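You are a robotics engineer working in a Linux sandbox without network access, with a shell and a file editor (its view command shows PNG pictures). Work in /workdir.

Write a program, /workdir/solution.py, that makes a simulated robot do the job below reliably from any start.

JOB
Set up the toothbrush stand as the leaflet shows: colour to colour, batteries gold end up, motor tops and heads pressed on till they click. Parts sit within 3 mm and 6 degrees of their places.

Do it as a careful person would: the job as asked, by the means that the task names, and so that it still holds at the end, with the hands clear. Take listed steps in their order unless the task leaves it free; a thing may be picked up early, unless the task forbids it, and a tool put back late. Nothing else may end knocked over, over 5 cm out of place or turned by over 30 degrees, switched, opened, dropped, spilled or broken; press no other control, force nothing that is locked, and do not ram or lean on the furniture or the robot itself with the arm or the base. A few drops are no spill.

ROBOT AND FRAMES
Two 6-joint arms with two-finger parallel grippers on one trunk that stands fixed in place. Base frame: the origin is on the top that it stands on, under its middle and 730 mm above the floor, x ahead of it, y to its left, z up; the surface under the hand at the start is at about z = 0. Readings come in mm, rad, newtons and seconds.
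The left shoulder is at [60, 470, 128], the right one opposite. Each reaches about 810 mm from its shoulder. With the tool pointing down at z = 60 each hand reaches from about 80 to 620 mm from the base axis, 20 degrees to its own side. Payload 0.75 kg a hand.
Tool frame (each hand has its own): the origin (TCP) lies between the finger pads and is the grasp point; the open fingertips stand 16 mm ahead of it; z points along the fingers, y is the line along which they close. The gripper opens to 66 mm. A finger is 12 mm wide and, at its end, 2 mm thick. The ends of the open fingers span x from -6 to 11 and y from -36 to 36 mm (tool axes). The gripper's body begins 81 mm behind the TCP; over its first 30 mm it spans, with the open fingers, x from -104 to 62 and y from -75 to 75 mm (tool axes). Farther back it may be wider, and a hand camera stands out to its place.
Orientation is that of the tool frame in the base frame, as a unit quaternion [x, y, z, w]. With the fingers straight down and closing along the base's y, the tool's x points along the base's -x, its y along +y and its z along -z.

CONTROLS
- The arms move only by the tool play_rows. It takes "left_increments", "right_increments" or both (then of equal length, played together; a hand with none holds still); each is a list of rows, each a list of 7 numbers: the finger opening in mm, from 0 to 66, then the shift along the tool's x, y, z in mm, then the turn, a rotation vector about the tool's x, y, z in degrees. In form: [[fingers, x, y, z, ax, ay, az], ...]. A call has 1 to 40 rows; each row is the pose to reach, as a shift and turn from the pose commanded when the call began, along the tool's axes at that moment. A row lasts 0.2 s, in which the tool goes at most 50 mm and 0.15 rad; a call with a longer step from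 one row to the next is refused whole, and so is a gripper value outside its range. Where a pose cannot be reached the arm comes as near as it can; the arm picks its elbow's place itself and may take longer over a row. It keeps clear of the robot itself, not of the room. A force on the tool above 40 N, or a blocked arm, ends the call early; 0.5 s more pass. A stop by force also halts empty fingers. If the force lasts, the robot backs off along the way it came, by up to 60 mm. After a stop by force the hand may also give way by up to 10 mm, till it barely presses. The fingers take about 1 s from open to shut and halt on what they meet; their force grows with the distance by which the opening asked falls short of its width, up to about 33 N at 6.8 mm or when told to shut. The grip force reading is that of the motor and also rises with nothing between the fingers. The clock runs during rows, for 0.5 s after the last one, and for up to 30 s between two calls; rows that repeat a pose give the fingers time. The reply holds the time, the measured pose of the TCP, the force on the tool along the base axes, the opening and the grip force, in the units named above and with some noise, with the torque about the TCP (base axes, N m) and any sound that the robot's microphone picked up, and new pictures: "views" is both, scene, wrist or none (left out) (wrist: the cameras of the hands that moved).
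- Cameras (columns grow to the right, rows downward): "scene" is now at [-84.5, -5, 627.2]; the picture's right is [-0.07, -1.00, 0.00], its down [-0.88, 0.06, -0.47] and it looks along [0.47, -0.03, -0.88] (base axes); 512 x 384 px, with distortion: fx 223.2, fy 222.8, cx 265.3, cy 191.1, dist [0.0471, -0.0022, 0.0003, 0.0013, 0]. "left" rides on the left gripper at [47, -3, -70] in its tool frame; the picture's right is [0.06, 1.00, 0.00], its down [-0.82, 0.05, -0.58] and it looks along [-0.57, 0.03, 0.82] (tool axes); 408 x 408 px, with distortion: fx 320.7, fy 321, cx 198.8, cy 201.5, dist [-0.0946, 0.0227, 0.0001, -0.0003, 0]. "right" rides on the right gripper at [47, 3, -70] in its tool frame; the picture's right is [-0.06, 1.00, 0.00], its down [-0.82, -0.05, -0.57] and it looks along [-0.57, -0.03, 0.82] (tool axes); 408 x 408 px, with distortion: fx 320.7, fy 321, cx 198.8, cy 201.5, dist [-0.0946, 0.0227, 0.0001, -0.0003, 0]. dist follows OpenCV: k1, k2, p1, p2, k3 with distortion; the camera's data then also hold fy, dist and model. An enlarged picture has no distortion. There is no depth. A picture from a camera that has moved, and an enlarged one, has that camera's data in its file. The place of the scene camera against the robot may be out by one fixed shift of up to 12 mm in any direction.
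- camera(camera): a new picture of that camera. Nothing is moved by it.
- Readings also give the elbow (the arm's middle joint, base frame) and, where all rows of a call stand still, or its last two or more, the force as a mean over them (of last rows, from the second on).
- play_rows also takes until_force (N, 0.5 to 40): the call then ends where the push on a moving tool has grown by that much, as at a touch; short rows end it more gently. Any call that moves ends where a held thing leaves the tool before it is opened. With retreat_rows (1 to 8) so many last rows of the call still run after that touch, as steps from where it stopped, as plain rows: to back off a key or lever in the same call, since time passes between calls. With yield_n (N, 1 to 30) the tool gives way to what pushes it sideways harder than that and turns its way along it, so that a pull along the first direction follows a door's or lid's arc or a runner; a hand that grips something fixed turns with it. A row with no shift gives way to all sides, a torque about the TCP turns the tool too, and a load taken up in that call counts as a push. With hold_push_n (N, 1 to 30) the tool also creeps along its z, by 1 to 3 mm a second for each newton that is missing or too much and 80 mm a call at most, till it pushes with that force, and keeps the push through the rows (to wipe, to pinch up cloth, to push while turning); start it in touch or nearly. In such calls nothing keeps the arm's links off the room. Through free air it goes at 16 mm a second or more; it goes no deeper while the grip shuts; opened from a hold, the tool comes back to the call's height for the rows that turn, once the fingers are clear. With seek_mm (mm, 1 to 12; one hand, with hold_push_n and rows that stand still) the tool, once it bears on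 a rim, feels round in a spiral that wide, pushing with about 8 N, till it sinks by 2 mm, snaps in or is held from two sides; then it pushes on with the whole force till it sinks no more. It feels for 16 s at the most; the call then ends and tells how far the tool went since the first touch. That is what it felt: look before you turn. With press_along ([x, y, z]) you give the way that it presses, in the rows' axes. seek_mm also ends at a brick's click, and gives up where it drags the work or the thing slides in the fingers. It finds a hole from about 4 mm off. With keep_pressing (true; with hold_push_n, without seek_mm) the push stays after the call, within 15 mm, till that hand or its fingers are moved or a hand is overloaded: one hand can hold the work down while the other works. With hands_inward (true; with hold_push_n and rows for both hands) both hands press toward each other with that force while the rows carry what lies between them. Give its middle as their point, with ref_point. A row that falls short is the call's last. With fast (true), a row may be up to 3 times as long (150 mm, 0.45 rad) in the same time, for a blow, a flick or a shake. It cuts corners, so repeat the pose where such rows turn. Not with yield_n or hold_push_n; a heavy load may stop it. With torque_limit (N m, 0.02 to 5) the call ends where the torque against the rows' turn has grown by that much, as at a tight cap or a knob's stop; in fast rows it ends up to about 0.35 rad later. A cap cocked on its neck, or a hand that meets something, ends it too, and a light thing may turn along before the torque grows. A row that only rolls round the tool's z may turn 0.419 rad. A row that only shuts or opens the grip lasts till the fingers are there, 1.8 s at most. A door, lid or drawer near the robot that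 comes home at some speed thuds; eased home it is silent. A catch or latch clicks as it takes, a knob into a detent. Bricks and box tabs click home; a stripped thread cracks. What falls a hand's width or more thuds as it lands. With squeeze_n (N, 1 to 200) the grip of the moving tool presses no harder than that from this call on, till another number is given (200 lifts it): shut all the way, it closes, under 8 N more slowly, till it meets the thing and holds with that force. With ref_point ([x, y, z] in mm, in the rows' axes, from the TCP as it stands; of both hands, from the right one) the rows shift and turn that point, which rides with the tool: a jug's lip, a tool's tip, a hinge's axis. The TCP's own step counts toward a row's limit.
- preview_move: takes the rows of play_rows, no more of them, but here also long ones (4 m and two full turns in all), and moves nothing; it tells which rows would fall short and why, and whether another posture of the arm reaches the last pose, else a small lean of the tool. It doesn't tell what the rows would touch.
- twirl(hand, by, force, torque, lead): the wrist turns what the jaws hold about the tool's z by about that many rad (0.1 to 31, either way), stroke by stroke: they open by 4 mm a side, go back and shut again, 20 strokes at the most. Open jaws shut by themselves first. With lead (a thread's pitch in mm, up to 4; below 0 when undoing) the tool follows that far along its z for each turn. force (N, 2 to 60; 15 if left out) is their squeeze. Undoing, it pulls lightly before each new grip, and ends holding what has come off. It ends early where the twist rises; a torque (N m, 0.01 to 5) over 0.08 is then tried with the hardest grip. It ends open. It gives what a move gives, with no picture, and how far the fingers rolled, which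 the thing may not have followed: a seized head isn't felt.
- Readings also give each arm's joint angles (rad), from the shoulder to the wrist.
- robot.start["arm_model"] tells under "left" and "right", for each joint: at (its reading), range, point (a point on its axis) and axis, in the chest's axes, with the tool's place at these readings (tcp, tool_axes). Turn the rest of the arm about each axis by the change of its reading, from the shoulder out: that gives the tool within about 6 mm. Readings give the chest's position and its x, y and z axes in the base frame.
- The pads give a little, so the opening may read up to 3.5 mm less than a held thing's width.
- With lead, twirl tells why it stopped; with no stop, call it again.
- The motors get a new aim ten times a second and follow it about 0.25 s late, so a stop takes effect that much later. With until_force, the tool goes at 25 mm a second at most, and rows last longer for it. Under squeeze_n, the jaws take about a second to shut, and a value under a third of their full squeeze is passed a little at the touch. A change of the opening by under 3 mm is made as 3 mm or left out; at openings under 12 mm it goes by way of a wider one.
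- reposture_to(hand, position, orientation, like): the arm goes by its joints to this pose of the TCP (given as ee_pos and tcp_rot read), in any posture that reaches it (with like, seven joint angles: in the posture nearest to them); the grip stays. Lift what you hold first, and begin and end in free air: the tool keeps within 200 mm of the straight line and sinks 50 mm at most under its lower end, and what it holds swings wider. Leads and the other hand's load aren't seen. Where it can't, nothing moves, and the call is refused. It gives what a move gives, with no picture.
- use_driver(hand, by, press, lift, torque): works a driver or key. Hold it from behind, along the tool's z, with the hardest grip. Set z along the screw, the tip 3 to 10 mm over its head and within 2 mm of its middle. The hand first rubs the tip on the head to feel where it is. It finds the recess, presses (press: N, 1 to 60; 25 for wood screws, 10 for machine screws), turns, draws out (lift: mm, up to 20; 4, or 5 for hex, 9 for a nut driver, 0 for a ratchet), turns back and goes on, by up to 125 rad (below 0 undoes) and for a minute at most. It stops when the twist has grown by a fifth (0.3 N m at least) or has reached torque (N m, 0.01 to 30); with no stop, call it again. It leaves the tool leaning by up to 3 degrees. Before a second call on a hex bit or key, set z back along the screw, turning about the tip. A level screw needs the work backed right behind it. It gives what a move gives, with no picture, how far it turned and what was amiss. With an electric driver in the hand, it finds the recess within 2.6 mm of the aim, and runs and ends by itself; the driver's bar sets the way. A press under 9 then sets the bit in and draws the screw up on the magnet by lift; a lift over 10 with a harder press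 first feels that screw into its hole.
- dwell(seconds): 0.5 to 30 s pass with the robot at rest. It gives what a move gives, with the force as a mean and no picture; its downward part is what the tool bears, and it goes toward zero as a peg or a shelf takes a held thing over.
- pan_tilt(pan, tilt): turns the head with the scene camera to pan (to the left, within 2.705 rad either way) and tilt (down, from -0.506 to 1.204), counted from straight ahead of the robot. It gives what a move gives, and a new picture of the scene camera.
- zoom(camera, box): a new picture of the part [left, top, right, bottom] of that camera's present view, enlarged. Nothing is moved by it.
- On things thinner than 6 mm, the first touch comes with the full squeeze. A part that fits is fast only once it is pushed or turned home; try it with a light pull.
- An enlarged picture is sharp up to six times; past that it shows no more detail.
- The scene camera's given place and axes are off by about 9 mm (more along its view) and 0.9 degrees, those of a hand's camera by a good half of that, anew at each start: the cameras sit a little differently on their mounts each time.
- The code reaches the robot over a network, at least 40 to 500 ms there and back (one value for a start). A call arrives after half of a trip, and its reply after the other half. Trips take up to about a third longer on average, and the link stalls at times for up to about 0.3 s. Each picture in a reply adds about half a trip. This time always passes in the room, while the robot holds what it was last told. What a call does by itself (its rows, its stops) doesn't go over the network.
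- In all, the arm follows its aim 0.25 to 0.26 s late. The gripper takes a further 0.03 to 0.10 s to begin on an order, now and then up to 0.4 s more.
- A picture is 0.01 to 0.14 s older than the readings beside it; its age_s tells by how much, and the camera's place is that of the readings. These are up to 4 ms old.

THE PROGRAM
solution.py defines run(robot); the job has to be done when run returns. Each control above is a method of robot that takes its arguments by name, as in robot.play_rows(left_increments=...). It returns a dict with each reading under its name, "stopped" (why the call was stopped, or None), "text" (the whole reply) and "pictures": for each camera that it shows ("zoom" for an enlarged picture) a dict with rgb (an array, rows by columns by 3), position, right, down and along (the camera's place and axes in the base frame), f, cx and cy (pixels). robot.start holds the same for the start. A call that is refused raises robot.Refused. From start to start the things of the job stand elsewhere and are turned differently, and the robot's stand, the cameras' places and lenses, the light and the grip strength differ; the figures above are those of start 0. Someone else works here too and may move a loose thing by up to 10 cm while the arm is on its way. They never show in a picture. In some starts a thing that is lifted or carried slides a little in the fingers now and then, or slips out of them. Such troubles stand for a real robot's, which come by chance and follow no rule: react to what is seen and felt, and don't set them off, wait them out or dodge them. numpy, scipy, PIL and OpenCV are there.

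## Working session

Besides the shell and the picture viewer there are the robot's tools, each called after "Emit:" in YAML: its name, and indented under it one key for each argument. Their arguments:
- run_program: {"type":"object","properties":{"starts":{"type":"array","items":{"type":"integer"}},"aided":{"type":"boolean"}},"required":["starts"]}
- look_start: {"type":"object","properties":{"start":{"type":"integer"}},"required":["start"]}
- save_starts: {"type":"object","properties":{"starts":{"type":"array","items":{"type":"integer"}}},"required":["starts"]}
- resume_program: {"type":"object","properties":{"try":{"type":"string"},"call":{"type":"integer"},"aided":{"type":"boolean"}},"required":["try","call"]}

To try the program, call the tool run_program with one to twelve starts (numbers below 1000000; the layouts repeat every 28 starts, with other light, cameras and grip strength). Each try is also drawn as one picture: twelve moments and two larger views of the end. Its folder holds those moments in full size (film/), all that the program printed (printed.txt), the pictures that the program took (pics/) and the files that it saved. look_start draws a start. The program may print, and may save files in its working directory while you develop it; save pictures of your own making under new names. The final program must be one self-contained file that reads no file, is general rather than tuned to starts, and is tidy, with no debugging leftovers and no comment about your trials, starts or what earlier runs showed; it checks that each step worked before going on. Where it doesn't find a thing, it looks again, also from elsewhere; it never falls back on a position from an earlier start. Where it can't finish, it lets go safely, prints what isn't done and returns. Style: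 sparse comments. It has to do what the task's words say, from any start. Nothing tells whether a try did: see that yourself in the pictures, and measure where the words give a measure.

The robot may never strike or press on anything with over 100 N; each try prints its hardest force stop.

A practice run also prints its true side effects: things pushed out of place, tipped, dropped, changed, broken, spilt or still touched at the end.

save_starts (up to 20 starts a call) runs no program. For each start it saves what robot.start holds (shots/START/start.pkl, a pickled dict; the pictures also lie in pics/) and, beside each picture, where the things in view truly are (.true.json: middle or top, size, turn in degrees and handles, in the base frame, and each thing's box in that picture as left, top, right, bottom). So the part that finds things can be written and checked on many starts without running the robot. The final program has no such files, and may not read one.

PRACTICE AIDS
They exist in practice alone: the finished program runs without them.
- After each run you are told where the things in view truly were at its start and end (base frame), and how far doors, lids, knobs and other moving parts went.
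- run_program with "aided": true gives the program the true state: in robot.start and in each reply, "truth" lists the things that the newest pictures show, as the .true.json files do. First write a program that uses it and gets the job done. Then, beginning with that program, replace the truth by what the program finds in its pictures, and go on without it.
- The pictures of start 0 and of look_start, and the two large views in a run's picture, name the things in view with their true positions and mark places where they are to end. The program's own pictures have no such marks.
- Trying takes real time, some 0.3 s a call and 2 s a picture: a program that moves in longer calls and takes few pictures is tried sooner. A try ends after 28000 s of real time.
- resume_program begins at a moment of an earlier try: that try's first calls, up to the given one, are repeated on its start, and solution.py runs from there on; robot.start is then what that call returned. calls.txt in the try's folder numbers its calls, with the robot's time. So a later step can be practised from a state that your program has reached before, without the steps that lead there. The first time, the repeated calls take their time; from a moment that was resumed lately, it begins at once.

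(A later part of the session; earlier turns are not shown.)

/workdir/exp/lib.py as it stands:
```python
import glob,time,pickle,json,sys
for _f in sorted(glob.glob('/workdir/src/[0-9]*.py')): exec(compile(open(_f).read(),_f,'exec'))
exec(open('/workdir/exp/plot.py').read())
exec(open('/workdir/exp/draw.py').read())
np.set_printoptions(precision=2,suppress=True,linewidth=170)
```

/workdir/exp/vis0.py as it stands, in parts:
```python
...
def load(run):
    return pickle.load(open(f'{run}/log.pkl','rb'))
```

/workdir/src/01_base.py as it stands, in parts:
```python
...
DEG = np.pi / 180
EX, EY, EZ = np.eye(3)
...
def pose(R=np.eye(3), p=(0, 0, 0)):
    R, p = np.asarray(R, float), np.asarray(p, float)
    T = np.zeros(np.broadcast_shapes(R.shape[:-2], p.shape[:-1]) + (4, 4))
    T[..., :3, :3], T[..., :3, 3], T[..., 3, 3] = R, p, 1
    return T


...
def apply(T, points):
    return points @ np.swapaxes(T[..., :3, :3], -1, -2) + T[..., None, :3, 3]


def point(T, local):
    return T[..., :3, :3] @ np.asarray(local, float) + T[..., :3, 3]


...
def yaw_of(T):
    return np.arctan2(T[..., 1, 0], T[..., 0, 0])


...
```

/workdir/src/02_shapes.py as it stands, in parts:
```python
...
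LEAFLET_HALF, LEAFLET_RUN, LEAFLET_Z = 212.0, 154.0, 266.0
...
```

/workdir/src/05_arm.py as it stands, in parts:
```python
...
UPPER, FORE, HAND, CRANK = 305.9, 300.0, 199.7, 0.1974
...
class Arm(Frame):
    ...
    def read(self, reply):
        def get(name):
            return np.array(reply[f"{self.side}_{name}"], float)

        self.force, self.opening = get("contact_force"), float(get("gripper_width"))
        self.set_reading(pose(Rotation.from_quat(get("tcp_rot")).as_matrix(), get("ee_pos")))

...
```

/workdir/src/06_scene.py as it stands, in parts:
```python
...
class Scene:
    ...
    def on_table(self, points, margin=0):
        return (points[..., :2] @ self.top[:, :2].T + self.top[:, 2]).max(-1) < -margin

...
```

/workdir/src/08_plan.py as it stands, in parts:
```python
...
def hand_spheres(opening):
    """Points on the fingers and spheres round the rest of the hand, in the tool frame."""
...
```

```bash
cd /workdir; for s in 1 2 3 4; do echo "== $s"; cat runs/019_start$s/printed.txt; grep -E 'TROUB|REVIEW|TWISTED|LOST|ASIDE|GLANCE|STOP|SOUND heard [^s]|DESYNC|seek|searched|^[0-9]* time|missing .+[a-z]' runs/019_start$s/dbg.txt | cut -c1-330; done
```

```text
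== 1
66   searched False 21
465 REVIEW [('tube', '-0.4', '1.0'), ('red handle', '1.1', '1.4'), ('yellow handle', '-0.9', '1.2'), ('green handle', '-0.5', '1.5'), ('blue handle', '0.8', '1.3')]
628 REVIEW [('tube', '0.9', '0.6'), ('red handle', '1.5', '0.9'), ('yellow handle', '-0.4', '0.8'), ('green handle', '-0.5', '0.8'), ('blue handle', '0.7', '0.8'), ('red head', '-0.6', '1.3'), ('yellow head', '1.6', '1.1'), ('green head', '0.5', '1.4'), ('blue head', '-0.2', '1.6')]
629 time 803
== 2
58   searched False 17
60   searched False 19
435 REVIEW [('tube', '-0.5', '1.1'), ('red handle', '0.9', '1.5'), ('yellow handle', '-0.6', '1.1'), ('green handle', '-0.1', '1.5'), ('blue handle', '-2.9', '1.5')]
630 REVIEW [('tube', '0.7', '1.0'), ('red handle', '0.7', '0.9'), ('yellow handle', '-1.2', '0.8'), ('green handle', '1.7', '1.0'), ('blue handle', '-2.6', '1.1'), ('red head', '0.4', '1.2'), ('yellow head', '-2.0', '1.3'), ('green head', '0.6', '1.7'), ('blue head', '-1.0', '1.7')]
631 time 776
== 3
144 TROUBLE the blue handle is not home
445 REVIEW [('tube', '0.4', '0.9'), ('red handle', '0.1', '1.5'), ('yellow handle', '-2.8', '1.2'), ('green handle', '4.0', '1.5'), ('blue handle', '2.3', '1.6')]
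460 TWISTED green handle -1.401960515523797
621 REVIEW [('tube', '0.0', '0.6'), ('red handle', '1.2', '1.1'), ('yellow handle', '-2.1', '0.8'), ('green handle', '-0.6', '0.8'), ('blue handle', '1.8', '0.8'), ('red head', '-1.3', '1.4'), ('yellow head', '-0.5', '1.0'), ('green head', '-0.5', '1.3'), ('blue head', '-0.2', '1.2')]
622 time 829
== 4
55 GLANCE tube 15
55 TROUBLE the tube has been moved
69 LOST tube
405 TROUBLE no free way for the left hand
407 TROUBLE no free way for the left hand
409 TROUBLE no free way for the left hand
411 TROUBLE no free way for the left hand
513 REVIEW [('tube', '-0.2', '0.9'), ('red handle', '-0.5', '1.4'), ('yellow handle', '0.6', '1.2'), ('green handle', '0.9', '1.4'), ('blue handle', '1.4', '1.5')]
652 REVIEW [('tube', '-0.1', '0.7'), ('red handle', '-0.3', '1.0'), ('yellow handle', '-0.3', '0.8'), ('green handle', '-0.3', '1.0'), ('blue handle', '1.3', '1.1'), ('red head', '-3.2', '1.1'), ('yellow head', '-0.2', '1.0'), ('green head', '1.6', '1.0'), ('blue head', '1.9', '1.3')]
653 time 767
```

View /workdir/runs/019_start3/film.png

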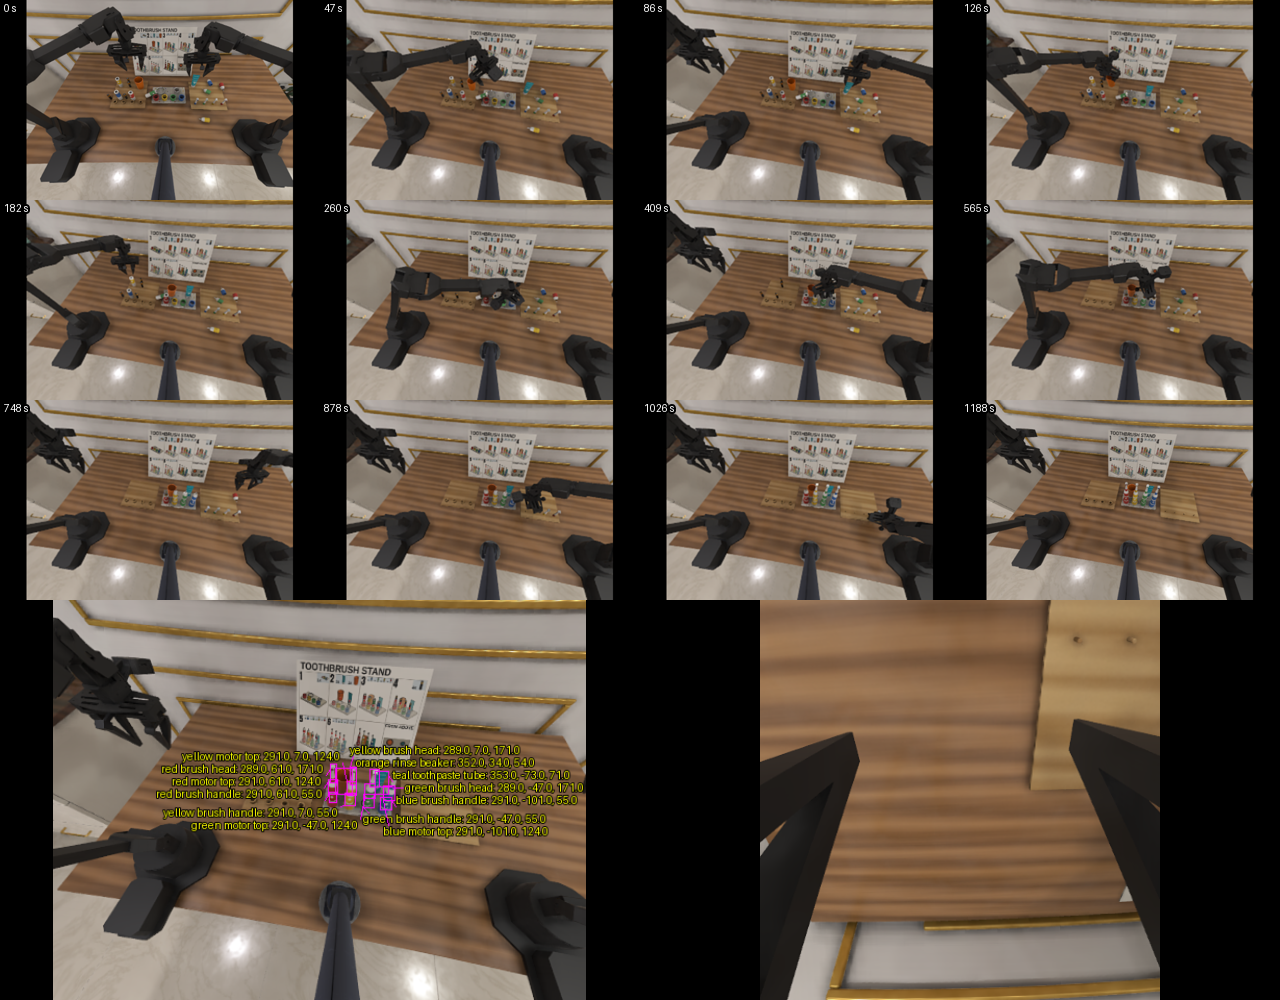

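Emit:
run_program:
  starts: [5,6,7,8,9,10,11,12]

```text
start 5: the program ran to its end; ended at 916 s after 603 calls; force stops 0; side effects: none; picture: runs/020_start5/film.png
truly, at the start (base frame, mm): red brush handle middle [280.0, 213.0, 47.0], turned -90.0 degrees; black brush battery middle [310.0, 285.0, 33.0], turned 144.0 degrees; yellow brush handle middle [280.0, 321.0, 47.0], turned -90.0 degrees; black brush battery middle [329.0, 231.0, 33.0], turned -13.0 degrees; green brush handle middle [274.0, 97.0, 27.0], turned -20.0 degrees; black brush battery middle [255.0, 284.0, 33.0], turned 151.0 degrees; blue brush handle middle [352.0, 305.0, 47.0], turned -57.0 degrees; black brush battery middle [297.0, 149.0, 33.0], turned -14.0 degrees; orange rinse beaker middle [363.0, 158.0, 46.0], turned 21.0 degrees; teal toothpaste tube middle [311.0, -363.0, 63.0], turned -74.0 degrees; red motor top middle [359.0, -345.0, 21.0], turned 74.0 degrees; red brush head middle [213.0, -361.0, 41.0], turned -90.0 degrees; yellow motor top middle [447.0, -306.0, 13.0], turned 141.0 degrees; yellow brush head middle [213.0, -307.0, 41.0], turned -90.0 degrees; green motor top middle [305.0, -310.0, 21.0], turned -109.0 degrees; green brush head middle [213.0, -253.0, 41.0], turned -90.0 degrees
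truly, at the end (base frame, mm): red brush handle middle [241.0, 61.0, 55.0], turned -90.0 degrees; black brush battery middle [241.0, 61.0, 83.0], turned 131.0 degrees; yellow brush handle middle [241.0, 7.0, 55.0], turned -89.0 degrees; black brush battery middle [241.0, 7.0, 83.0], turned -17.0 degrees; green brush handle middle [241.0, -47.0, 55.0], turned -91.0 degrees; blue brush handle middle [241.0, -101.0, 55.0], turned -89.0 degrees; black brush battery middle [241.0, -102.0, 83.0], turned -65.0 degrees; orange rinse beaker middle [303.0, 35.0, 54.0], turned 20.0 degrees; teal toothpaste tube middle [303.0, -74.0, 71.0], turned -90.0 degrees; red motor top middle [241.0, 61.0, 124.0], turned 84.0 degrees; red brush head middle [240.0, 61.0, 171.0], turned -90.0 degrees; yellow motor top middle [241.0, 7.0, 124.0], turned 78.0 degrees; yellow brush head middle [239.0, 7.0, 171.0], turned -92.0 degrees; green motor top middle [241.0, -47.0, 124.0], turned 6.0 degrees; green brush head middle [239.0, -47.0, 171.0], turned -94.0 degrees; blue motor top middle [241.0, -101.0, 124.0], turned -135.0 degrees

start 6: the program ran to its end; ended at 1193 s after 685 calls; force stops 0; side effects: none; picture: runs/020_start6/film.png
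truly, at the start (base frame, mm): red brush handle middle [280.0, 313.0, 47.0], turned -90.0 degrees; black brush battery middle [232.0, 430.0, 33.0], turned -63.0 degrees; yellow brush handle middle [326.0, 498.0, 13.0], turned 173.0 degrees; black brush battery middle [351.0, 397.0, 33.0], turned -102.0 degrees; green brush handle middle [260.0, 235.0, 47.0], turned 28.0 degrees; black brush battery middle [283.0, 404.0, 33.0], turned -12.0 degrees; blue brush handle middle [280.0, 367.0, 47.0], turned -90.0 degrees; black brush battery middle [381.0, 253.0, 33.0], turned -174.0 degrees; orange rinse beaker middle [372.0, 329.0, 46.0], turned -99.0 degrees; teal toothpaste tube middle [162.0, -63.0, 55.0], turned -121.0 degrees; red motor top middle [391.0, -23.0, 13.0], turned -153.0 degrees; red brush head middle [222.0, -252.0, 41.0], turned -95.0 degrees; yellow motor top middle [455.0, -254.0, 13.0], turned 130.0 degrees; yellow brush head middle [227.0, -198.0, 41.0], turned -95.0 degrees; green motor top middle [309.0, -138.0, 21.0], turned -175.0 degrees; green brush head middle [232.0, -144.0, 41.0], turned -95.0 degrees
truly, at the end (base frame, mm): red brush handle middle [241.0, 161.0, 55.0], turned -92.0 degrees; black brush battery middle [241.0, -1.0, 83.0], turned -72.0 degrees; yellow brush handle middle [241.0, 107.0, 55.0], turned -91.0 degrees; black brush battery middle [240.0, 161.0, 83.0], turned -121.0 degrees; green brush handle middle [241.0, 53.0, 55.0], turned -88.0 degrees; black brush battery middle [240.0, 108.0, 83.0], turned -25.0 degrees; blue brush handle middle [241.0, -1.0, 55.0], turned -89.0 degrees; black brush battery middle [241.0, 53.0, 83.0], turned -176.0 degrees; orange rinse beaker middle [303.0, 134.0, 54.0], turned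 -104.0 degrees; teal toothpaste tube middle [304.0, 26.0, 71.0], turned 91.0 degrees; red motor top middle [241.0, 161.0, 124.0], turned -83.0 degrees; red brush head middle [239.0, 161.0, 171.0], turned -87.0 degrees; yellow motor top middle [241.0, 107.0, 124.0], turned 115.0 degrees; yellow brush head middle [239.0, 107.0, 171.0], turned -91.0 degrees; green motor top middle [241.0, 53.0, 124.0], turned -106.0 degrees; green brush head middle [240.0, 53.0, 171.0], turned -89.0 degrees

start 7: the program ran to its end; ended at 328 s after 217 calls; force stops 45, the hardest at 40 N; side effects: none; picture: runs/020_start7/film.png
truly, at the start (base frame, mm): red brush handle middle [280.0, 213.0, 47.0], turned -90.0 degrees; black brush battery middle [243.0, 210.0, 33.0], turned 62.0 degrees; yellow brush handle middle [341.0, 328.0, 47.0], turned -30.0 degrees; black brush battery middle [263.0, 248.0, 33.0], turned 109.0 degrees; green brush handle middle [444.0, 314.0, 13.0], turned 87.0 degrees; black brush battery middle [227.0, 348.0, 33.0], turned 176.0 degrees; blue brush handle middle [284.0, 336.0, 47.0], turned -70.0 degrees; black brush battery middle [269.0, 120.0, 25.0], turned 82.0 degrees; orange rinse beaker middle [385.0, 180.0, 46.0], turned 137.0 degrees; teal toothpaste tube middle [285.0, -355.0, 63.0], turned -166.0 degrees; red motor top middle [342.0, -143.0, 13.0], turned 97.0 degrees; red brush head middle [213.0, -361.0, 41.0], turned -90.0 degrees; yellow motor top middle [359.0, -380.0, 21.0], turned -123.0 degrees; yellow brush head middle [213.0, -307.0, 41.0], turned -90.0 degrees; green motor top middle [381.0, -44.0, 13.0], turned 96.0 degrees; green brush head middle [213.0, -253.0, 41.0], turned -90.0 degrees
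truly, at the end (base frame, mm): red brush handle middle [241.0, 61.0, 55.0], turned -90.0 degrees; black brush battery middle [243.0, 210.0, 33.0], turned 62.0 degrees; yellow brush handle middle [241.0, 7.0, 55.0], turned -91.0 degrees; black brush battery middle [263.0, 248.0, 33.0], turned 109.0 degrees; green brush handle middle [464.0, 249.0, 13.0], turned 87.0 degrees; black brush battery middle [227.0, 348.0, 33.0], turned 176.0 degrees; blue brush handle middle [241.0, -101.0, 55.0], turned -90.0 degrees; black brush battery middle [269.0, 120.0, 25.0], turned 82.0 degrees; orange rinse beaker middle [302.0, 34.0, 54.0], turned 134.0 degrees; teal toothpaste tube middle [302.0, -74.0, 71.0], turned 90.0 degrees; red motor top middle [342.0, -143.0, 13.0], turned 97.0 degrees; red brush head middle [213.0, -361.0, 41.0], turned -90.0 degrees; yellow motor top middle [356.0, -379.0, 21.0], turned 156.0 degrees; yellow brush head middle [213.0, -307.0, 41.0], turned -90.0 degrees; green motor top middle [381.0, -44.0, 13.0], turned 96.0 degrees; green brush head middle [213.0, -253.0, 41.0], turned -90.0 degrees
Not done: the green handle is not in its place.
Not done: the red top is not in its place.
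Not done: the yellow top is not in its place.
Not done: the green top is not in its place.
Not done: the blue top is not in its place.
Not done: the red head is not in its place.
Not done: the yellow head is not in its place.
Not done: the green head is not in its place.
Not done: the blue head is not in its place.
Not done: the battery is not in its place.
Not done: the battery is not in its place.
Not done: the battery is not in its place.
Not done: the battery is not in its place.

start 8: the program ran to its end; ended at 1371 s after 902 calls; force stops 0; side effects: none; picture: runs/020_start8/film.png
truly, at the start (base frame, mm): red brush handle middle [274.0, 330.0, 47.0], turned -91.0 degrees; black brush battery middle [238.0, 362.0, 33.0], turned 37.0 degrees; yellow brush handle middle [277.0, 454.0, 47.0], turned 21.0 degrees; black brush battery middle [225.0, 426.0, 33.0], turned -118.0 degrees; green brush handle middle [378.0, 430.0, 47.0], turned 138.0 degrees; black brush battery middle [265.0, 392.0, 33.0], turned -111.0 degrees; blue brush handle middle [306.0, 384.0, 47.0], turned -174.0 degrees; black brush battery middle [291.0, 217.0, 25.0], turned -176.0 degrees; orange rinse beaker middle [439.0, 308.0, 26.0], turned -101.0 degrees; teal toothpaste tube middle [294.0, -237.0, 63.0], turned 174.0 degrees; red motor top middle [294.0, -193.0, 21.0], turned -65.0 degrees; red brush head middle [213.0, -261.0, 41.0], turned -90.0 degrees; yellow motor top middle [320.0, -44.0, 13.0], turned 92.0 degrees; yellow brush head middle [213.0, -207.0, 41.0], turned -90.0 degrees; green motor top middle [428.0, -165.0, 13.0], turned -117.0 degrees; green brush head middle [213.0, -153.0, 41.0], turned -90.0 degrees
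truly, at the end (base frame, mm): red brush handle middle [241.0, 161.0, 55.0], turned -91.0 degrees; yellow brush handle middle [241.0, 107.0, 55.0], turned -90.0 degrees; green brush handle middle [241.0, 53.0, 55.0], turned -90.0 degrees; blue brush handle middle [241.0, -1.0, 55.0], turned -92.0 degrees; orange rinse beaker middle [303.0, 134.0, 54.0], turned -107.0 degrees; teal toothpaste tube middle [304.0, 26.0, 71.0], turned -89.0 degrees; red motor top middle [241.0, 161.0, 124.0], turned -48.0 degrees; red brush head middle [239.0, 161.0, 171.0], turned -93.0 degrees; yellow motor top middle [241.0, 107.0, 124.0], turned 173.0 degrees; yellow brush head middle [240.0, 107.0, 171.0], turned -87.0 degrees; green motor top middle [241.0, 53.0, 124.0], turned -107.0 degrees; green brush head middle [239.0, 53.0, 171.0], turned -90.0 degrees; blue motor top middle [241.0, -1.0, 124.0], turned -93.0 degrees; blue brush head middle [240.0, -1.0, 171.0], turned -87.0 degrees; brush handle board middle [279.0, 357.0, 10.0], turned -91.0 degrees; brush head board middle [286.0, -177.0, 11.0], turned -91.0 degrees

start 9: the program ran to its end; ended at 1096 s after 687 calls; force stops 0; side effects: none; picture: runs/020_start9/film.png
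truly, at the start (base frame, mm): red brush handle middle [345.0, 503.0, 47.0], turned -178.0 degrees; black brush battery middle [292.0, 586.0, 7.0], turned 180.0 degrees; yellow brush handle middle [291.0, 511.0, 47.0], turned -149.0 degrees; black brush battery middle [389.0, 478.0, 33.0], turned -115.0 degrees; green brush handle middle [504.0, 493.0, 13.0], turned 95.0 degrees; black brush battery middle [265.0, 467.0, 33.0], turned -69.0 degrees; blue brush handle middle [377.0, 548.0, 47.0], turned 151.0 degrees; black brush battery middle [440.0, 360.0, 33.0], turned 85.0 degrees; orange rinse beaker middle [405.0, 410.0, 46.0], turned -90.0 degrees; teal toothpaste tube middle [455.0, -71.0, 55.0], turned -40.0 degrees; red motor top middle [216.0, -57.0, 21.0], turned -91.0 degrees; red brush head middle [255.0, -157.0, 41.0], turned -89.0 degrees; yellow motor top middle [342.0, -131.0, 21.0], turned 108.0 degrees; yellow brush head middle [254.0, -103.0, 41.0], turned -89.0 degrees; green motor top middle [386.0, -44.0, 21.0], turned 25.0 degrees; green brush head middle [253.0, -49.0, 41.0], turned -89.0 degrees
truly, at the end (base frame, mm): red brush handle middle [291.0, 261.0, 55.0], turned -89.0 degrees; black brush battery middle [292.0, 99.0, 83.0], turned -162.0 degrees; yellow brush handle middle [291.0, 207.0, 55.0], turned -90.0 degrees; black brush battery middle [291.0, 153.0, 83.0], turned -123.0 degrees; green brush handle middle [291.0, 153.0, 55.0], turned -95.0 degrees; black brush battery middle [291.0, 207.0, 83.0], turned -72.0 degrees; blue brush handle middle [292.0, 99.0, 55.0], turned -93.0 degrees; black brush battery middle [291.0, 261.0, 83.0], turned 72.0 degrees; orange rinse beaker middle [352.0, 234.0, 54.0], turned -89.0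 degrees; teal toothpaste tube middle [353.0, 125.0, 71.0], turned 90.0 degrees; red motor top middle [291.0, 261.0, 124.0], turned -36.0 degrees; red brush head middle [289.0, 261.0, 171.0], turned -92.0 degrees; yellow motor top middle [291.0, 207.0, 124.0], turned -125.0 degrees; yellow brush head middle [289.0, 207.0, 171.0], turned -89.0 degrees; green motor top middle [291.0, 153.0, 124.0], turned -156.0 degrees; green brush head middle [289.0, 153.0, 171.0], turned -90.0 degrees

start 10: the program ran to its end; ended at 1747 s after 1003 calls; force stops 0; side effects: none; picture: runs/020_start10/film.png
truly, at the start (base frame, mm): red brush handle middle [234.0, 405.0, 13.0], turned 178.0 degrees; black brush battery middle [267.0, 215.0, 33.0], turned 151.0 degrees; yellow brush handle middle [353.0, 265.0, 47.0], turned 1.0 degrees; black brush battery middle [310.0, 307.0, 33.0], turned 3.0 degrees; green brush handle middle [316.0, 96.0, 27.0], turned -6.0 degrees; black brush battery middle [254.0, 317.0, 33.0], turned -76.0 degrees; blue brush handle middle [280.0, 267.0, 47.0], turned -90.0 degrees; black brush battery middle [357.0, 362.0, 25.0], turned -69.0 degrees; orange rinse beaker middle [369.0, 196.0, 46.0], turned 89.0 degrees; teal toothpaste tube middle [329.0, -279.0, 63.0], turned 162.0 degrees; red motor top middle [343.0, -212.0, 21.0], turned 58.0 degrees; red brush head middle [194.0, -365.0, 41.0], turned -95.0 degrees; yellow motor top middle [347.0, -350.0, 21.0], turned -164.0 degrees; yellow brush head middle [199.0, -311.0, 41.0], turned -95.0 degrees; green motor top middle [251.0, -198.0, 21.0], turned 176.0 degrees; green brush head middle [204.0, -257.0, 41.0], turned -95.0 degrees
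truly, at the end (base frame, mm): red brush handle middle [241.0, 61.0, 55.0], turned -88.0 degrees; yellow brush handle middle [241.0, 7.0, 55.0], turned -90.0 degrees; black brush battery middle [241.0, 7.0, 83.0], turned -14.0 degrees; green brush handle middle [241.0, -47.0, 55.0], turned -89.0 degrees; blue brush handle middle [241.0, -101.0, 55.0], turned -90.0 degrees; orange rinse beaker middle [302.0, 34.0, 54.0], turned 92.0 degrees; teal toothpaste tube middle [303.0, -74.0, 71.0], turned 90.0 degrees; red motor top middle [241.0, 61.0, 124.0], turned 18.0 degrees; red brush head middle [239.0, 61.0, 171.0], turned -89.0 degrees; yellow motor top middle [241.0, 7.0, 124.0], turned -90.0 degrees; yellow brush head middle [239.0, 7.0, 171.0], turned -93.0 degrees; green motor top middle [241.0, -47.0, 124.0], turned 104.0 degrees; green brush head middle [239.0, -47.0, 171.0], turned -92.0 degrees; blue motor top middle [241.0, -101.0, 124.0], turned 171.0 degrees; blue brush head middle [239.0, -101.0, 171.0], turned -91.0 degrees; brush head board middle [275.0, -291.0, 11.0], turned -95.0 degrees

start 11: the program ran to its end; ended at 1354 s after 993 calls; force stops 0; side effects: none; picture: runs/020_start11/film.png
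truly, at the start (base frame, mm): red brush handle middle [364.0, 350.0, 47.0], turned 34.0 degrees; black brush battery middle [316.0, 371.0, 33.0], turned -23.0 degrees; yellow brush handle middle [302.0, 414.0, 47.0], turned 123.0 degrees; black brush battery middle [248.0, 335.0, 33.0], turned -80.0 degrees; green brush handle middle [344.0, 235.0, 47.0], turned -60.0 degrees; black brush battery middle [291.0, 308.0, 33.0], turned -46.0 degrees; blue brush handle middle [394.0, 412.0, 47.0], turned 88.0 degrees; black brush battery middle [252.0, 195.0, 7.0], turned 1.0 degrees; orange rinse beaker middle [440.0, 323.0, 46.0], turned 176.0 degrees; teal toothpaste tube middle [437.0, -167.0, 63.0], turned -49.0 degrees; red motor top middle [350.0, -194.0, 21.0], turned -126.0 degrees; red brush head middle [263.0, -261.0, 41.0], turned -90.0 degrees; yellow motor top middle [378.0, -143.0, 21.0], turned -141.0 degrees; yellow brush head middle [263.0, -207.0, 41.0], turned -90.0 degrees; green motor top middle [366.0, -87.0, 21.0], turned -26.0 degrees; green brush head middle [263.0, -153.0, 41.0], turned -90.0 degrees
truly, at the end (base frame, mm): red brush handle middle [291.0, 161.0, 55.0], turned -90.0 degrees; black brush battery middle [291.0, 161.0, 83.0], turned -53.0 degrees; yellow brush handle middle [291.0, 107.0, 55.0], turned -92.0 degrees; black brush battery middle [291.0, 107.0, 83.0], turned -100.0 degrees; green brush handle middle [292.0, 53.0, 55.0], turned -90.0 degrees; black brush battery middle [308.0, 345.0, 15.0], turned -165.0 degrees; blue brush handle middle [291.0, -1.0, 55.0], turned -91.0 degrees; black brush battery middle [252.0, 195.0, 7.0], turned 1.0 degrees; orange rinse beaker middle [353.0, 134.0, 54.0], turned -172.0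 degrees; teal toothpaste tube middle [353.0, 25.0, 71.0], turned -90.0 degrees; red motor top middle [291.0, 161.0, 124.0], turned -48.0 degrees; red brush head middle [289.0, 161.0, 171.0], turned -92.0 degrees; yellow motor top middle [291.0, 107.0, 124.0], turned 177.0 degrees; yellow brush head middle [290.0, 107.0, 171.0], turned -93.0 degrees; green motor top middle [364.0, -88.0, 21.0], turned -115.0 degrees; green brush head middle [262.0, -152.0, 41.0], turned -90.0 degrees
Not done: the green top is not in its place.
Not done: the blue top is not in its place.
Not done: the green head is not in its place.
Not done: the blue head is not in its place.
Not done: the battery is not in its place.
Not done: the battery is not in its place.

start 12: the program ran to its end; ended at 812 s after 521 calls; force stops 0; side effects: none; picture: runs/020_start12/film.png
truly, at the start (base frame, mm): red brush handle middle [328.0, 463.0, 47.0], turned -4.0 degrees; black brush battery middle [264.0, 361.0, 33.0], turned 138.0 degrees; yellow brush handle middle [229.0, 504.0, 47.0], turned -103.0 degrees; black brush battery middle [285.0, 489.0, 33.0], turned 105.0 degrees; green brush handle middle [371.0, 449.0, 47.0], turned -94.0 degrees; black brush battery middle [217.0, 371.0, 33.0], turned -91.0 degrees; blue brush handle middle [283.0, 424.0, 47.0], turned -91.0 degrees; black brush battery middle [258.0, 324.0, 33.0], turned -43.0 degrees; orange rinse beaker middle [382.0, 327.0, 46.0], turned -73.0 degrees; teal toothpaste tube middle [442.0, -25.0, 37.0], turned -90.0 degrees; red motor top middle [356.0, -153.0, 21.0], turned 65.0 degrees; red brush head middle [213.0, -211.0, 41.0], turned -90.0 degrees; yellow motor top middle [320.0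, -223.0, 21.0], turned 10.0 degrees; yellow brush head middle [213.0, -157.0, 41.0], turned -90.0 degrees; green motor top middle [286.0, -83.0, 21.0], turned -44.0 degrees; green brush head middle [213.0, -103.0, 41.0], turned -90.0 degrees
truly, at the end (base frame, mm): red brush handle middle [241.0, 211.0, 55.0], turned -90.0 degrees; black brush battery middle [241.0, 49.0, 83.0], turned 133.0 degrees; yellow brush handle middle [241.0, 157.0, 55.0], turned -88.0 degrees; black brush battery middle [242.0, 157.0, 83.0], turned 105.0 degrees; green brush handle middle [241.0, 103.0, 55.0], turned -90.0 degrees; blue brush handle middle [241.0, 49.0, 55.0], turned -91.0 degrees; black brush battery middle [241.0, 103.0, 83.0], turned -39.0 degrees; orange rinse beaker middle [303.0, 183.0, 54.0], turned -74.0 degrees; teal toothpaste tube middle [304.0, 76.0, 71.0], turned -93.0 degrees; red motor top middle [241.0, 211.0, 124.0], turned -16.0 degrees; red brush head middle [239.0, 211.0, 171.0], turned -90.0 degrees; yellow motor top middle [241.0, 157.0, 124.0], turned -116.0 degrees; yellow brush head middle [240.0, 157.0, 171.0], turned -90.0 degrees; green motor top middle [241.0, 103.0, 124.0], turned -165.0 degrees; green brush head middle [239.0, 103.0, 171.0], turned -91.0 degrees; blue motor top middle [241.0, 49.0, 124.0], turned -67.0 degrees
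```

```bash
cd /workdir; cat > b.sh <<'E'
#!/bin/bash
# b.sh RUN start... : troubles in brief
r=$(printf %03d $1); shift
for s in "$@"; do echo "== $s"; grep -E 'TROUB|TWISTED|LOST|ASIDE|GLANCE|STOP|SOUND heard [^s]|DESYNC|seek|searched|^[0-9]* time|missing .+[a-z]|Error' runs/${r}_start$s/dbg.txt | sed 's/  */ /g; s/TROUBLE/!/' | cut -c1-90 | awk '{k=$0; sub(/^[0-9]+ /,"",k); gsub(/[0-9.]+/,"",k); if(k==p){n++} else if(k==pp){n++} else {if(n)printf "(+%d) ",n; n=0; printf "%s | ",$0}; pp=p; p=k} END{print ""}'; done
E
chmod +x b.sh; ./b.sh 20 5 6 7 8 9 10 11 12
```

```text
== 5
547 ! no free way for the right hand | 561 ! no free way for the left hand | (+2) 603 time 799 | 
== 6
60 searched True 16 | 275 STOPPED stopped in row 6 (left hand): the held thing left the tool; the commanded pose | 275 ! stopped in row 6 (left hand): the held thing left the tool; the commanded pose is no | 313 searched True 98 | 526 TWISTED tube 0.6635768281889868 | 671 TWISTED red handle -1.0070192697513483 | 671 ! no free way for the left hand | 685 time 921 | 
== 7
137 STOPPED stopped in row 18 (left hand): the force on the tool passed its limit at 40 N  | 137 ! stopped in row 18 (left hand): the force on the tool passed its limit at 40 N (the r | 139 STOPPED stopped in row 5 (left hand): the force on the tool passed its limit at 40 N ( | 139 ! stopped in row 5 (left hand): the force on the tool passed its limit at 40 N (the re | (+2) 142 STOPPED stopped (left hand): the force on the tool passed its limit at 40 N (the readi | 143 STOPPED stopped in row 7 (left hand): the force on the tool passed its limit at 40 N ( | 143 ! stopped in row 7 (left hand): the force on the tool passed its limit at 40 N (the re | (+22) 166 STOPPED stopped (left hand): the force on the tool passed its limit at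 40 N (the readi | 167 STOPPED stopped in row 5 (left hand): the force on the tool passed its limit at 40 N ( | 167 ! stopped in row 5 (left hand): the force on the tool passed its limit at 40 N (the re | (+6) 174 STOPPED stopped (left hand): the force on the tool passed its limit at 40 N (the readi | 175 STOPPED stopped in row 5 (left hand): the force on the tool passed its limit at 40 N ( | 175 ! stopped in row 5 (left hand): the force on the tool passed its limit at 40 N (the re | (+8) 184 STOPPED stopped (left hand): the force on the tool passed its limit at 40 N (the readi | 185 STOPPED stopped in row 5 (left hand): the force on the tool passed its limit at 40 N ( | 185 ! stopped in row 5 (left hand): the force on the tool passed its limit at 40 N (the re | (+8) 194 STOPPED stopped (left hand): the force on the tool passed its limit at 40 N (the readi | 195 STOPPED stopped in row 6 (left hand): the force on the tool passed its limit at 40 N ( | 195 ! stopped in row 6 (left hand): the force on the tool passed its limit at 40 N (the re | (+20) 217 time 228 | 
== 8
36 searched True 10 | 45 searched False 12 | 45 ! the tube has gone | 67 searched True 17 | 69 searched False 19 | (+1) 135 ! no free way for the left hand | 437 GLANCE green head 138 | 437 ! the green head has been moved | 493 ! out of reach | 496 ! no free way for the right hand | (+1) 616 ! the tube cannot be made out | 639 ! missed the tube | 655 ! the tube has gone | 705 TWISTED tube 1.6821073142865952 | 741 searched False 219 | (+1) 837 ! no free way for the left hand | 872 TWISTED blue handle 5.382705880386612 | (+2) 901 TWISTED blue handle 0.7579247305083371 | 902 time 1114 | 
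== 9
60 searched True 18 | 170 searched False 56 | 348 GLANCE red top 118 | 348 ! the red top has been moved | 362 LOST red top | 402 ! no free way for the right hand | (+8) 536 TWISTED tube 0.009981919868575561 | 671 TWISTED green handle -1.128938383701575 | 686 TWISTED blue handle -0.8345313710347327 | 687 time 939 | 
== 10
52 ASIDE green handle | 150 ! the yellow handle is not home | 166 searched False 50 | (+2) 229 ! out of reach | (+1) 754 ! the yellow head does not go in | 783 ! no free way for the left hand | (+5) 1003 time 1326 | 
== 11
102 ! the tube does not go in | 112 searched True 36 | 151 GLANCE battery 46 | 151 ! the battery has been moved | 165 LOST battery | 169 searched True 49 | 193 ! no free way for the left hand | 278 GLANCE battery 85 | 278 ! the battery has been moved | 292 LOST battery | 357 ! no grasp for the battery | (+19) 704 searched False 156 | (+1) 783 ! the tube has gone | 858 TWISTED red handle -1.0032016539513031 | 862 GLANCE battery 206 | 862 ! the battery has been moved | 886 searched False 211 | 992 TWISTED yellow handle -1.2654733806204115 | 993 time 1162 | 
== 12
393 TWISTED yellow handle 1.2390412277725722 | 521 time 693 | 
```

```bash
cd /workdir && sed -n '/^12[0-9] =====/,/^143/p' runs/020_start7/dbg.txt | cut -c1-400 | head -40; python3 - <<'E'
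import pickle,numpy as np
f=open('runs/020_start7/log.pkl','rb'); i=0
while 1:
    try: n,k,r=pickle.load(f)
    except EOFError: break
    i+=1
    if 128<=i<=143 and n!='zoom': print(i,n,len(k.get('left_increments',[])),r['left_ee_pos'],r['left_contact_force'],r['left_joint angles'],r.get('left_moment'))
E
```

```text
128 play_rows 22 [229.5, -116.6, 151.0] [0.8, -2.9, 4.3] [1.319, 0.764, 0.0, 0.684, -0.093, 1.377, 0.354] [0.11, 0.06, -0.06]
130 play_rows 5 [232.2, -115.8, 127.6] [0.6, -6.9, 3.1] [1.311, 0.766, 0.0, 0.757, -0.082, 1.314, 0.356] [0.11, -0.05, 0.03]
132 play_rows 6 [232.0, -116.4, 114.6] [4.2, -14.8, 2.3] [1.312, 0.766, 0.0, 0.798, -0.087, 1.272, 0.363] [0.08, 0.05, -0.04]
133 play_rows 6 [232.5, -116.4, 92.5] [2.8, -14.7, 7.8] [1.312, 0.766, 0.0, 0.876, -0.091, 1.192, 0.37] [0.33, 0.03, -0.04]
134 play_rows 4 [233.1, -116.6, 92.7] [0.1, 1.1, -0.3] [1.312, 0.766, 0.0, 0.876, -0.094, 1.189, 0.37] [0.03, 0.08, -0.1]
135 play_rows 6 [225.9, -107.3, 131.0] [0.4, 0.7, -5.9] [1.321, 0.707, 0.0, 0.853, -0.096, 1.274, 0.37] [-0.09, -0.03, 0.08]
137 play_rows 23 [492.0, 284.7, 219.9] [-7.4, 1.8, -5.9] [0.344, 0.658, 0.0, 0.635, 0.168, 2.098, 0.436] [0.05, 0.0, 0.09]
138 reposture_to 0 [492.4, 285.3, 220.0] [-7.5, 2.3, -4.0] [0.344, 0.66, 0.0, 0.632, 0.162, 2.1, 0.438] [-0.1, -0.08, -0.03]
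139 play_rows 10 [516.0, 273.4, 227.9] [19.7, -7.8, 6.3] [0.344, 0.717, 0.0, 0.483, 0.178, 2.066, 0.463] [-0.07, 0.02, 0.09]
140 reposture_to 0 [516.2, 274.3, 231.5] [-19.7, 7.2, -9.8] [0.344, 0.709, 0.0, 0.487, 0.173, 2.061, 0.461] [-0.34, -0.66, 0.0]
141 play_rows 9 [544.4, 261.8, 236.5] [-14.6, 4.1, -13.3] [0.344, 0.771, 0.0, 0.346, 0.178, 1.995, 0.485] [-1.29, -2.76, 0.54]
142 reposture_to 0 [547.2, 260.9, 208.6] [7.4, -3.2, -1.2] [0.344, 0.808, 0.0, 0.375, 0.18, 1.986, 0.494] [-0.02, 0.05, 0.07]
143 play_rows 8 [547.4, 260.6, 212.0] [13.2, -4.4, 1.6] [0.346, 0.812, 0.0, 0.358, 0.178, 1.993, 0.511] [-0.03, 0.08, 0.06]
```

View /workdir/runs/020_start7/film.png

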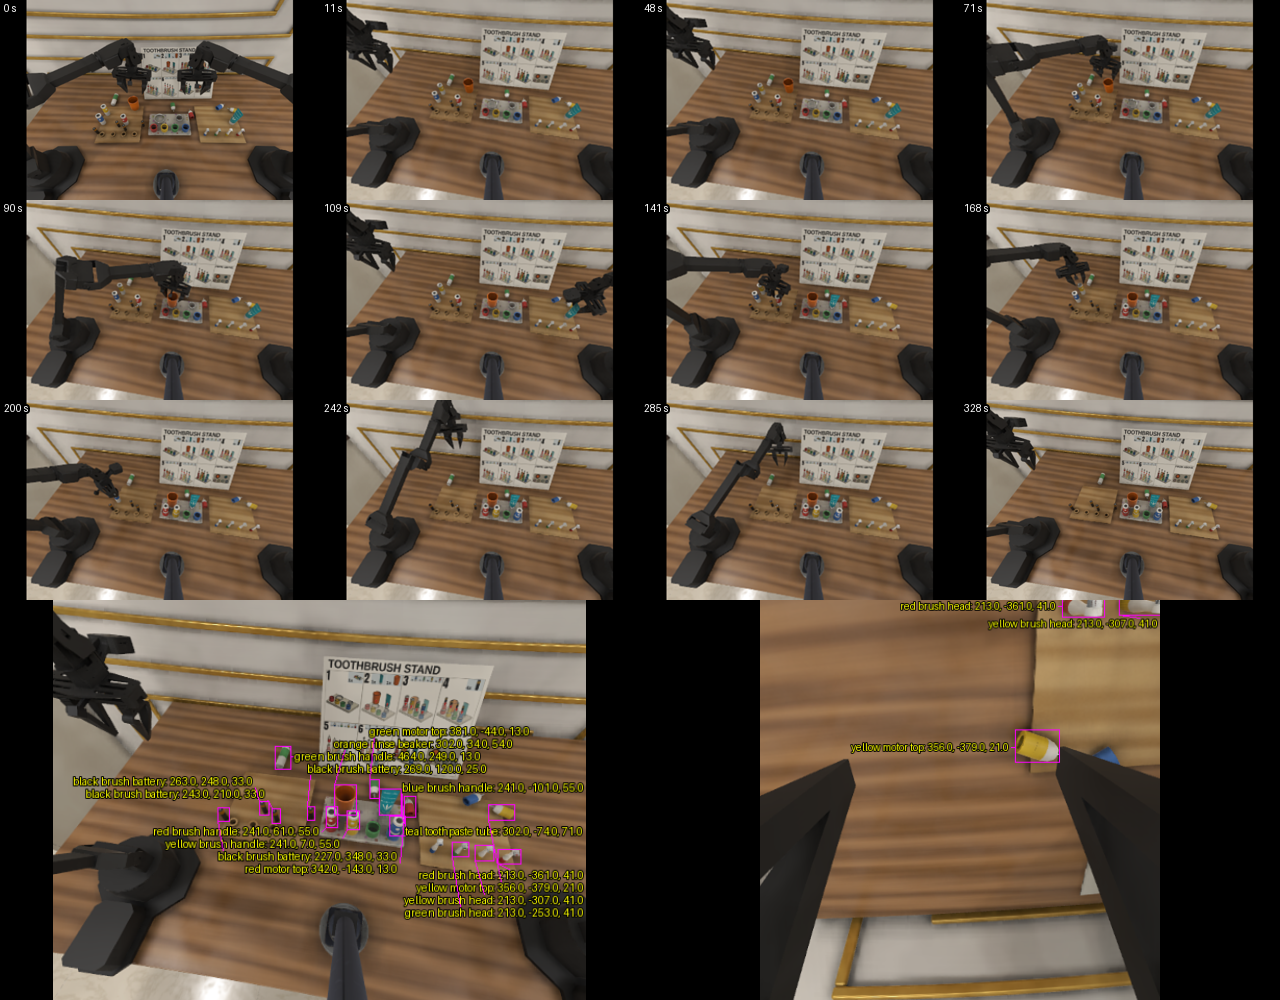

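```bash
cd /workdir && cat > exp/state.py <<'E'
exec(open('/workdir/exp/replay.py').read())
exec(open('/workdir/exp/debug.py').read().split('class Recorder')[1].join(['class Recorder','']).split('def guarded')[0])
_CALLS=[0];_N=[0]
class Dummy:
    start=None; Refused=Exception
def load(run,start,call=None):
    d='/workdir/runs/%03d_start%d/'%(run,start)
    calls=sorted(int(f[len(d)+5:-4]) for f in glob.glob(d+'state*.pkl'))
    c=calls[-1] if call is None else max([calls[0]]+[x for x in calls if x<=call])
    class U(pickle.Unpickler):
        def persistent_load(s,k): return Dummy if k=='robot' else globals()[k[6:]]
    return U(open(d+'state%d.pkl'%c,'rb')).load()[0]
def calls(run,start):
    f=open('/workdir/runs/%03d_start%d/log.pkl'%(run,start),'rb'); out=[None]
    while 1:
        try: out.append(pickle.load(f))
        except EOFError: return out
E
cat > /tmp/t6.py <<'E'
exec(open('/workdir/exp/state.py').read())
for r,s in [(19,i) for i in range(1,5)]+[(20,i) for i in range(5,13)]:
    j=load(r,s,0); sc=j.scene
    ys=np.array([-400,0,300,600.]); xs=np.arange(300,1000.)
    far=[xs[sc.on_table(np.c_[xs,0*xs+y,0*xs])].max(initial=0) for y in ys]
    print(s,'far edge',far,'leaflet',sc.leaflet.pose()[:3,3],'yaw %.1f'%(yaw_of(sc.leaflet.pose())/DEG),'top',point(sc.leaflet.pose(),(LEAFLET_RUN,0,LEAFLET_Z)),'stand',sc.stand.pose()[:2,3])
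j=load(20,7,136); L=calls(20,7); h=j.hands[0]
for i in (137,139,141,143,145,150,160,170,180,190,200):
    h.read(L[i][2]); sp=hand_spheres(66); p=apply(h.pose(),sp[:,:3]); k=(p[:,0]+sp[:,3]).argmax()
    print(i,h.pose()[:3,3],'max x',(p[k,0]+sp[k,3]).round(),p[k],sp[k],'wrist',point(h.pose(),-EZ*HAND),h.force)
print(L[137][2]['text'][:600])
E
python3 /tmp/t6.py
```

```text
1 far edge [np.float64(754.0), np.float64(756.0), np.float64(758.0), np.float64(759.0)] leaflet [497.67  78.4    1.21] yaw -0.4 top [651.87  77.48 267.1 ] stand [320.76  79.45]
2 far edge [np.float64(732.0), np.float64(730.0), np.float64(728.0), np.float64(727.0)] leaflet [498.86  -4.27   1.45] yaw -0.2 top [653.19  -4.74 267.25] stand [326.34  28.02]
3 far edge [np.float64(754.0), np.float64(754.0), np.float64(753.0), np.float64(752.0)] leaflet [502.55  14.62   1.63] yaw -1.1 top [656.88  11.47 267.42] stand [322.61 -24.41]
4 far edge [np.float64(677.0), np.float64(665.0), np.float64(655.0), np.float64(645.0)] leaflet [467.47 150.49   1.24] yaw 3.0 top [620.73 157.94 267.56] stand [275.17 129.2 ]
5 far edge [np.float64(681.0), np.float64(681.0), np.float64(682.0), np.float64(681.0)] leaflet [463.94 -45.14   2.29] yaw -1.3 top [617.46 -48.23 268.55] stand [272.66 -23.01]
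6 far edge [np.float64(682.0), np.float64(684.0), np.float64(686.0), np.float64(688.0)] leaflet [471.02 106.42   1.68] yaw 2.1 top [624.25 112.12 268.06] stand [278.57  79.3 ]
7 far edge [np.float64(664.0), np.float64(662.0), np.float64(660.0), np.float64(657.0)] leaflet [456.53 -74.24   0.95] yaw 2.1 top [610.8  -68.59 266.74] stand [271.07 -19.16]
8 far edge [np.float64(648.0), np.float64(658.0), np.float64(666.0), np.float64(673.0)] leaflet [437.2   46.76   0.83] yaw 1.4 top [591.65  50.45 266.54] stand [269.33  80.83]
9 far edge [np.float64(725.0), np.float64(713.0), np.float64(704.0), np.float64(695.0)] leaflet [486.11 203.67   1.62] yaw -5.6 top [639.72 189.1  267.44] stand [318.72 179.24]
10 far edge [np.float64(681.0), np.float64(680.0), np.float64(680.0), np.float64(679.0)] leaflet [441.82  25.98   1.58] yaw 2.6 top [596.05  33.14 267.35] stand [276.73 -14.28]
11 far edge [np.float64(724.0), np.float64(728.0), np.float64(730.0), np.float64(732.0)] leaflet [510.12 102.01   1.17] yaw 0.2 top [664.43 102.47 266.99] stand [319.23  83.62]
12 far edge [np.float64(671.0), np.float64(672.0), np.float64(673.0), np.float64(674.0)] leaflet [463.66  87.63   1.75] yaw -2.7 top [617.43  80.96 267.79] stand [269.89 129.42]
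137 [486.97 299.21 223.18] max x 631.0 [611.34 309.58 307.64] [ -88.    9. -122.   20.] wrist [554.7  307.91 410.84] [-7.4  1.8 -5.9]
139 [511.04 288.53 229.79] max x 645.0 [625.05 305.77 326.82] [ -88.    9. -122.   20.] wrist [557.42 306.66 423.19] [19.7 -7.8  6.3]
141 [539.63 277.47 236.58] max x 658.0 [638.3  285.92 350.17] [ -88.   -9. -122.   20.] wrist [557.6  306.94 433.28] [-14.6   4.1 -13.3]
143 [542.46 276.21 212.62] max x 666.0 [646.35 285.27 321.4 ] [ -88.   -9. -122.   20.] wrist [569.31 302.45 408.76] [13.2 -4.4  1.6]
145 [545.83 273.43 196.87] max x 672.0 [652.28 283.59 303.05] [ -88.   -9. -122.   20.] wrist [577.23 299.72 392.32] [15.3 -5.8  2. ]
150 [548.41 272.06 181.06] max x 677.0 [656.71 283.76 285.18] [ -88.   -9. -122.   20.] wrist [583.15 298.12 375.97] [11.2 -3.9  2.2]
160 [551.27 268.91 127.58] max x 689.0 [668.93 281.96 220.81] [ -88.   -9. -122.   20.] wrist [604.35 290.08 318.92] [11.5 -3.7  2.1]
170 [546.45 267.11  78.74] max x 692.0 [672.09 280.25 160.9 ] [ -88.   -9. -122.   20.] wrist [617.16 280.34 265.04] [-3.1  2.5 -0.7]
180 [543.39 262.81  70.41] max x 690.0 [669.98 282.65 149.71] [ -88.   -9. -122.   20.] wrist [618.1  275.55 255.17] [15.2 -5.  -1.5]
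190 [540.04 262.89  74.82] max x 687.0 [666.6  285.69 153.38] [ -88.   -9. -122.   20.] wrist [616.06 274.44 259.12] [-4.6  2.  -1.2]
200 [539.67 262.92  79.19] max x 685.0 [665.11 290.21 158.12] [ -88.   -9. -122.   20.] wrist [615.24 274.82 263.66] [-16.6   7.3  -1.5]
t: 229.0
left_ee_pos: [492.0, 284.7, 219.9]
left_tcp_rot: [-0.014, 0.989, -0.024, -0.143]
left_contact_force: [-7.4, 1.8, -5.9]
left_moment: [0.05, 0.0, 0.09]
left_gripper_width: 36.1
left_grasp_force: 0.1
left_joint angles: [0.344, 0.658, 0.0, 0.635, 0.168, 2.098, 0.436]
left_elbow: [276.8, 392.1, 329.1]
right_ee_pos: [243.0, -471.9, 265.4]
right_tcp_rot: [-0.015, 1.0, 0.001, -0.004]
right_contact_force: [-0.6, -0.4, -0.1]
right_moment: [0.06, 0.02, -0.05]
right_gripper_width: 66.1
right_grasp_force: 0.0
right_joint angles: [-0.01, -0.567, 0.0, 1.963, 0.002, 1.754, -0.042]
right_elbow: [-50.8
```

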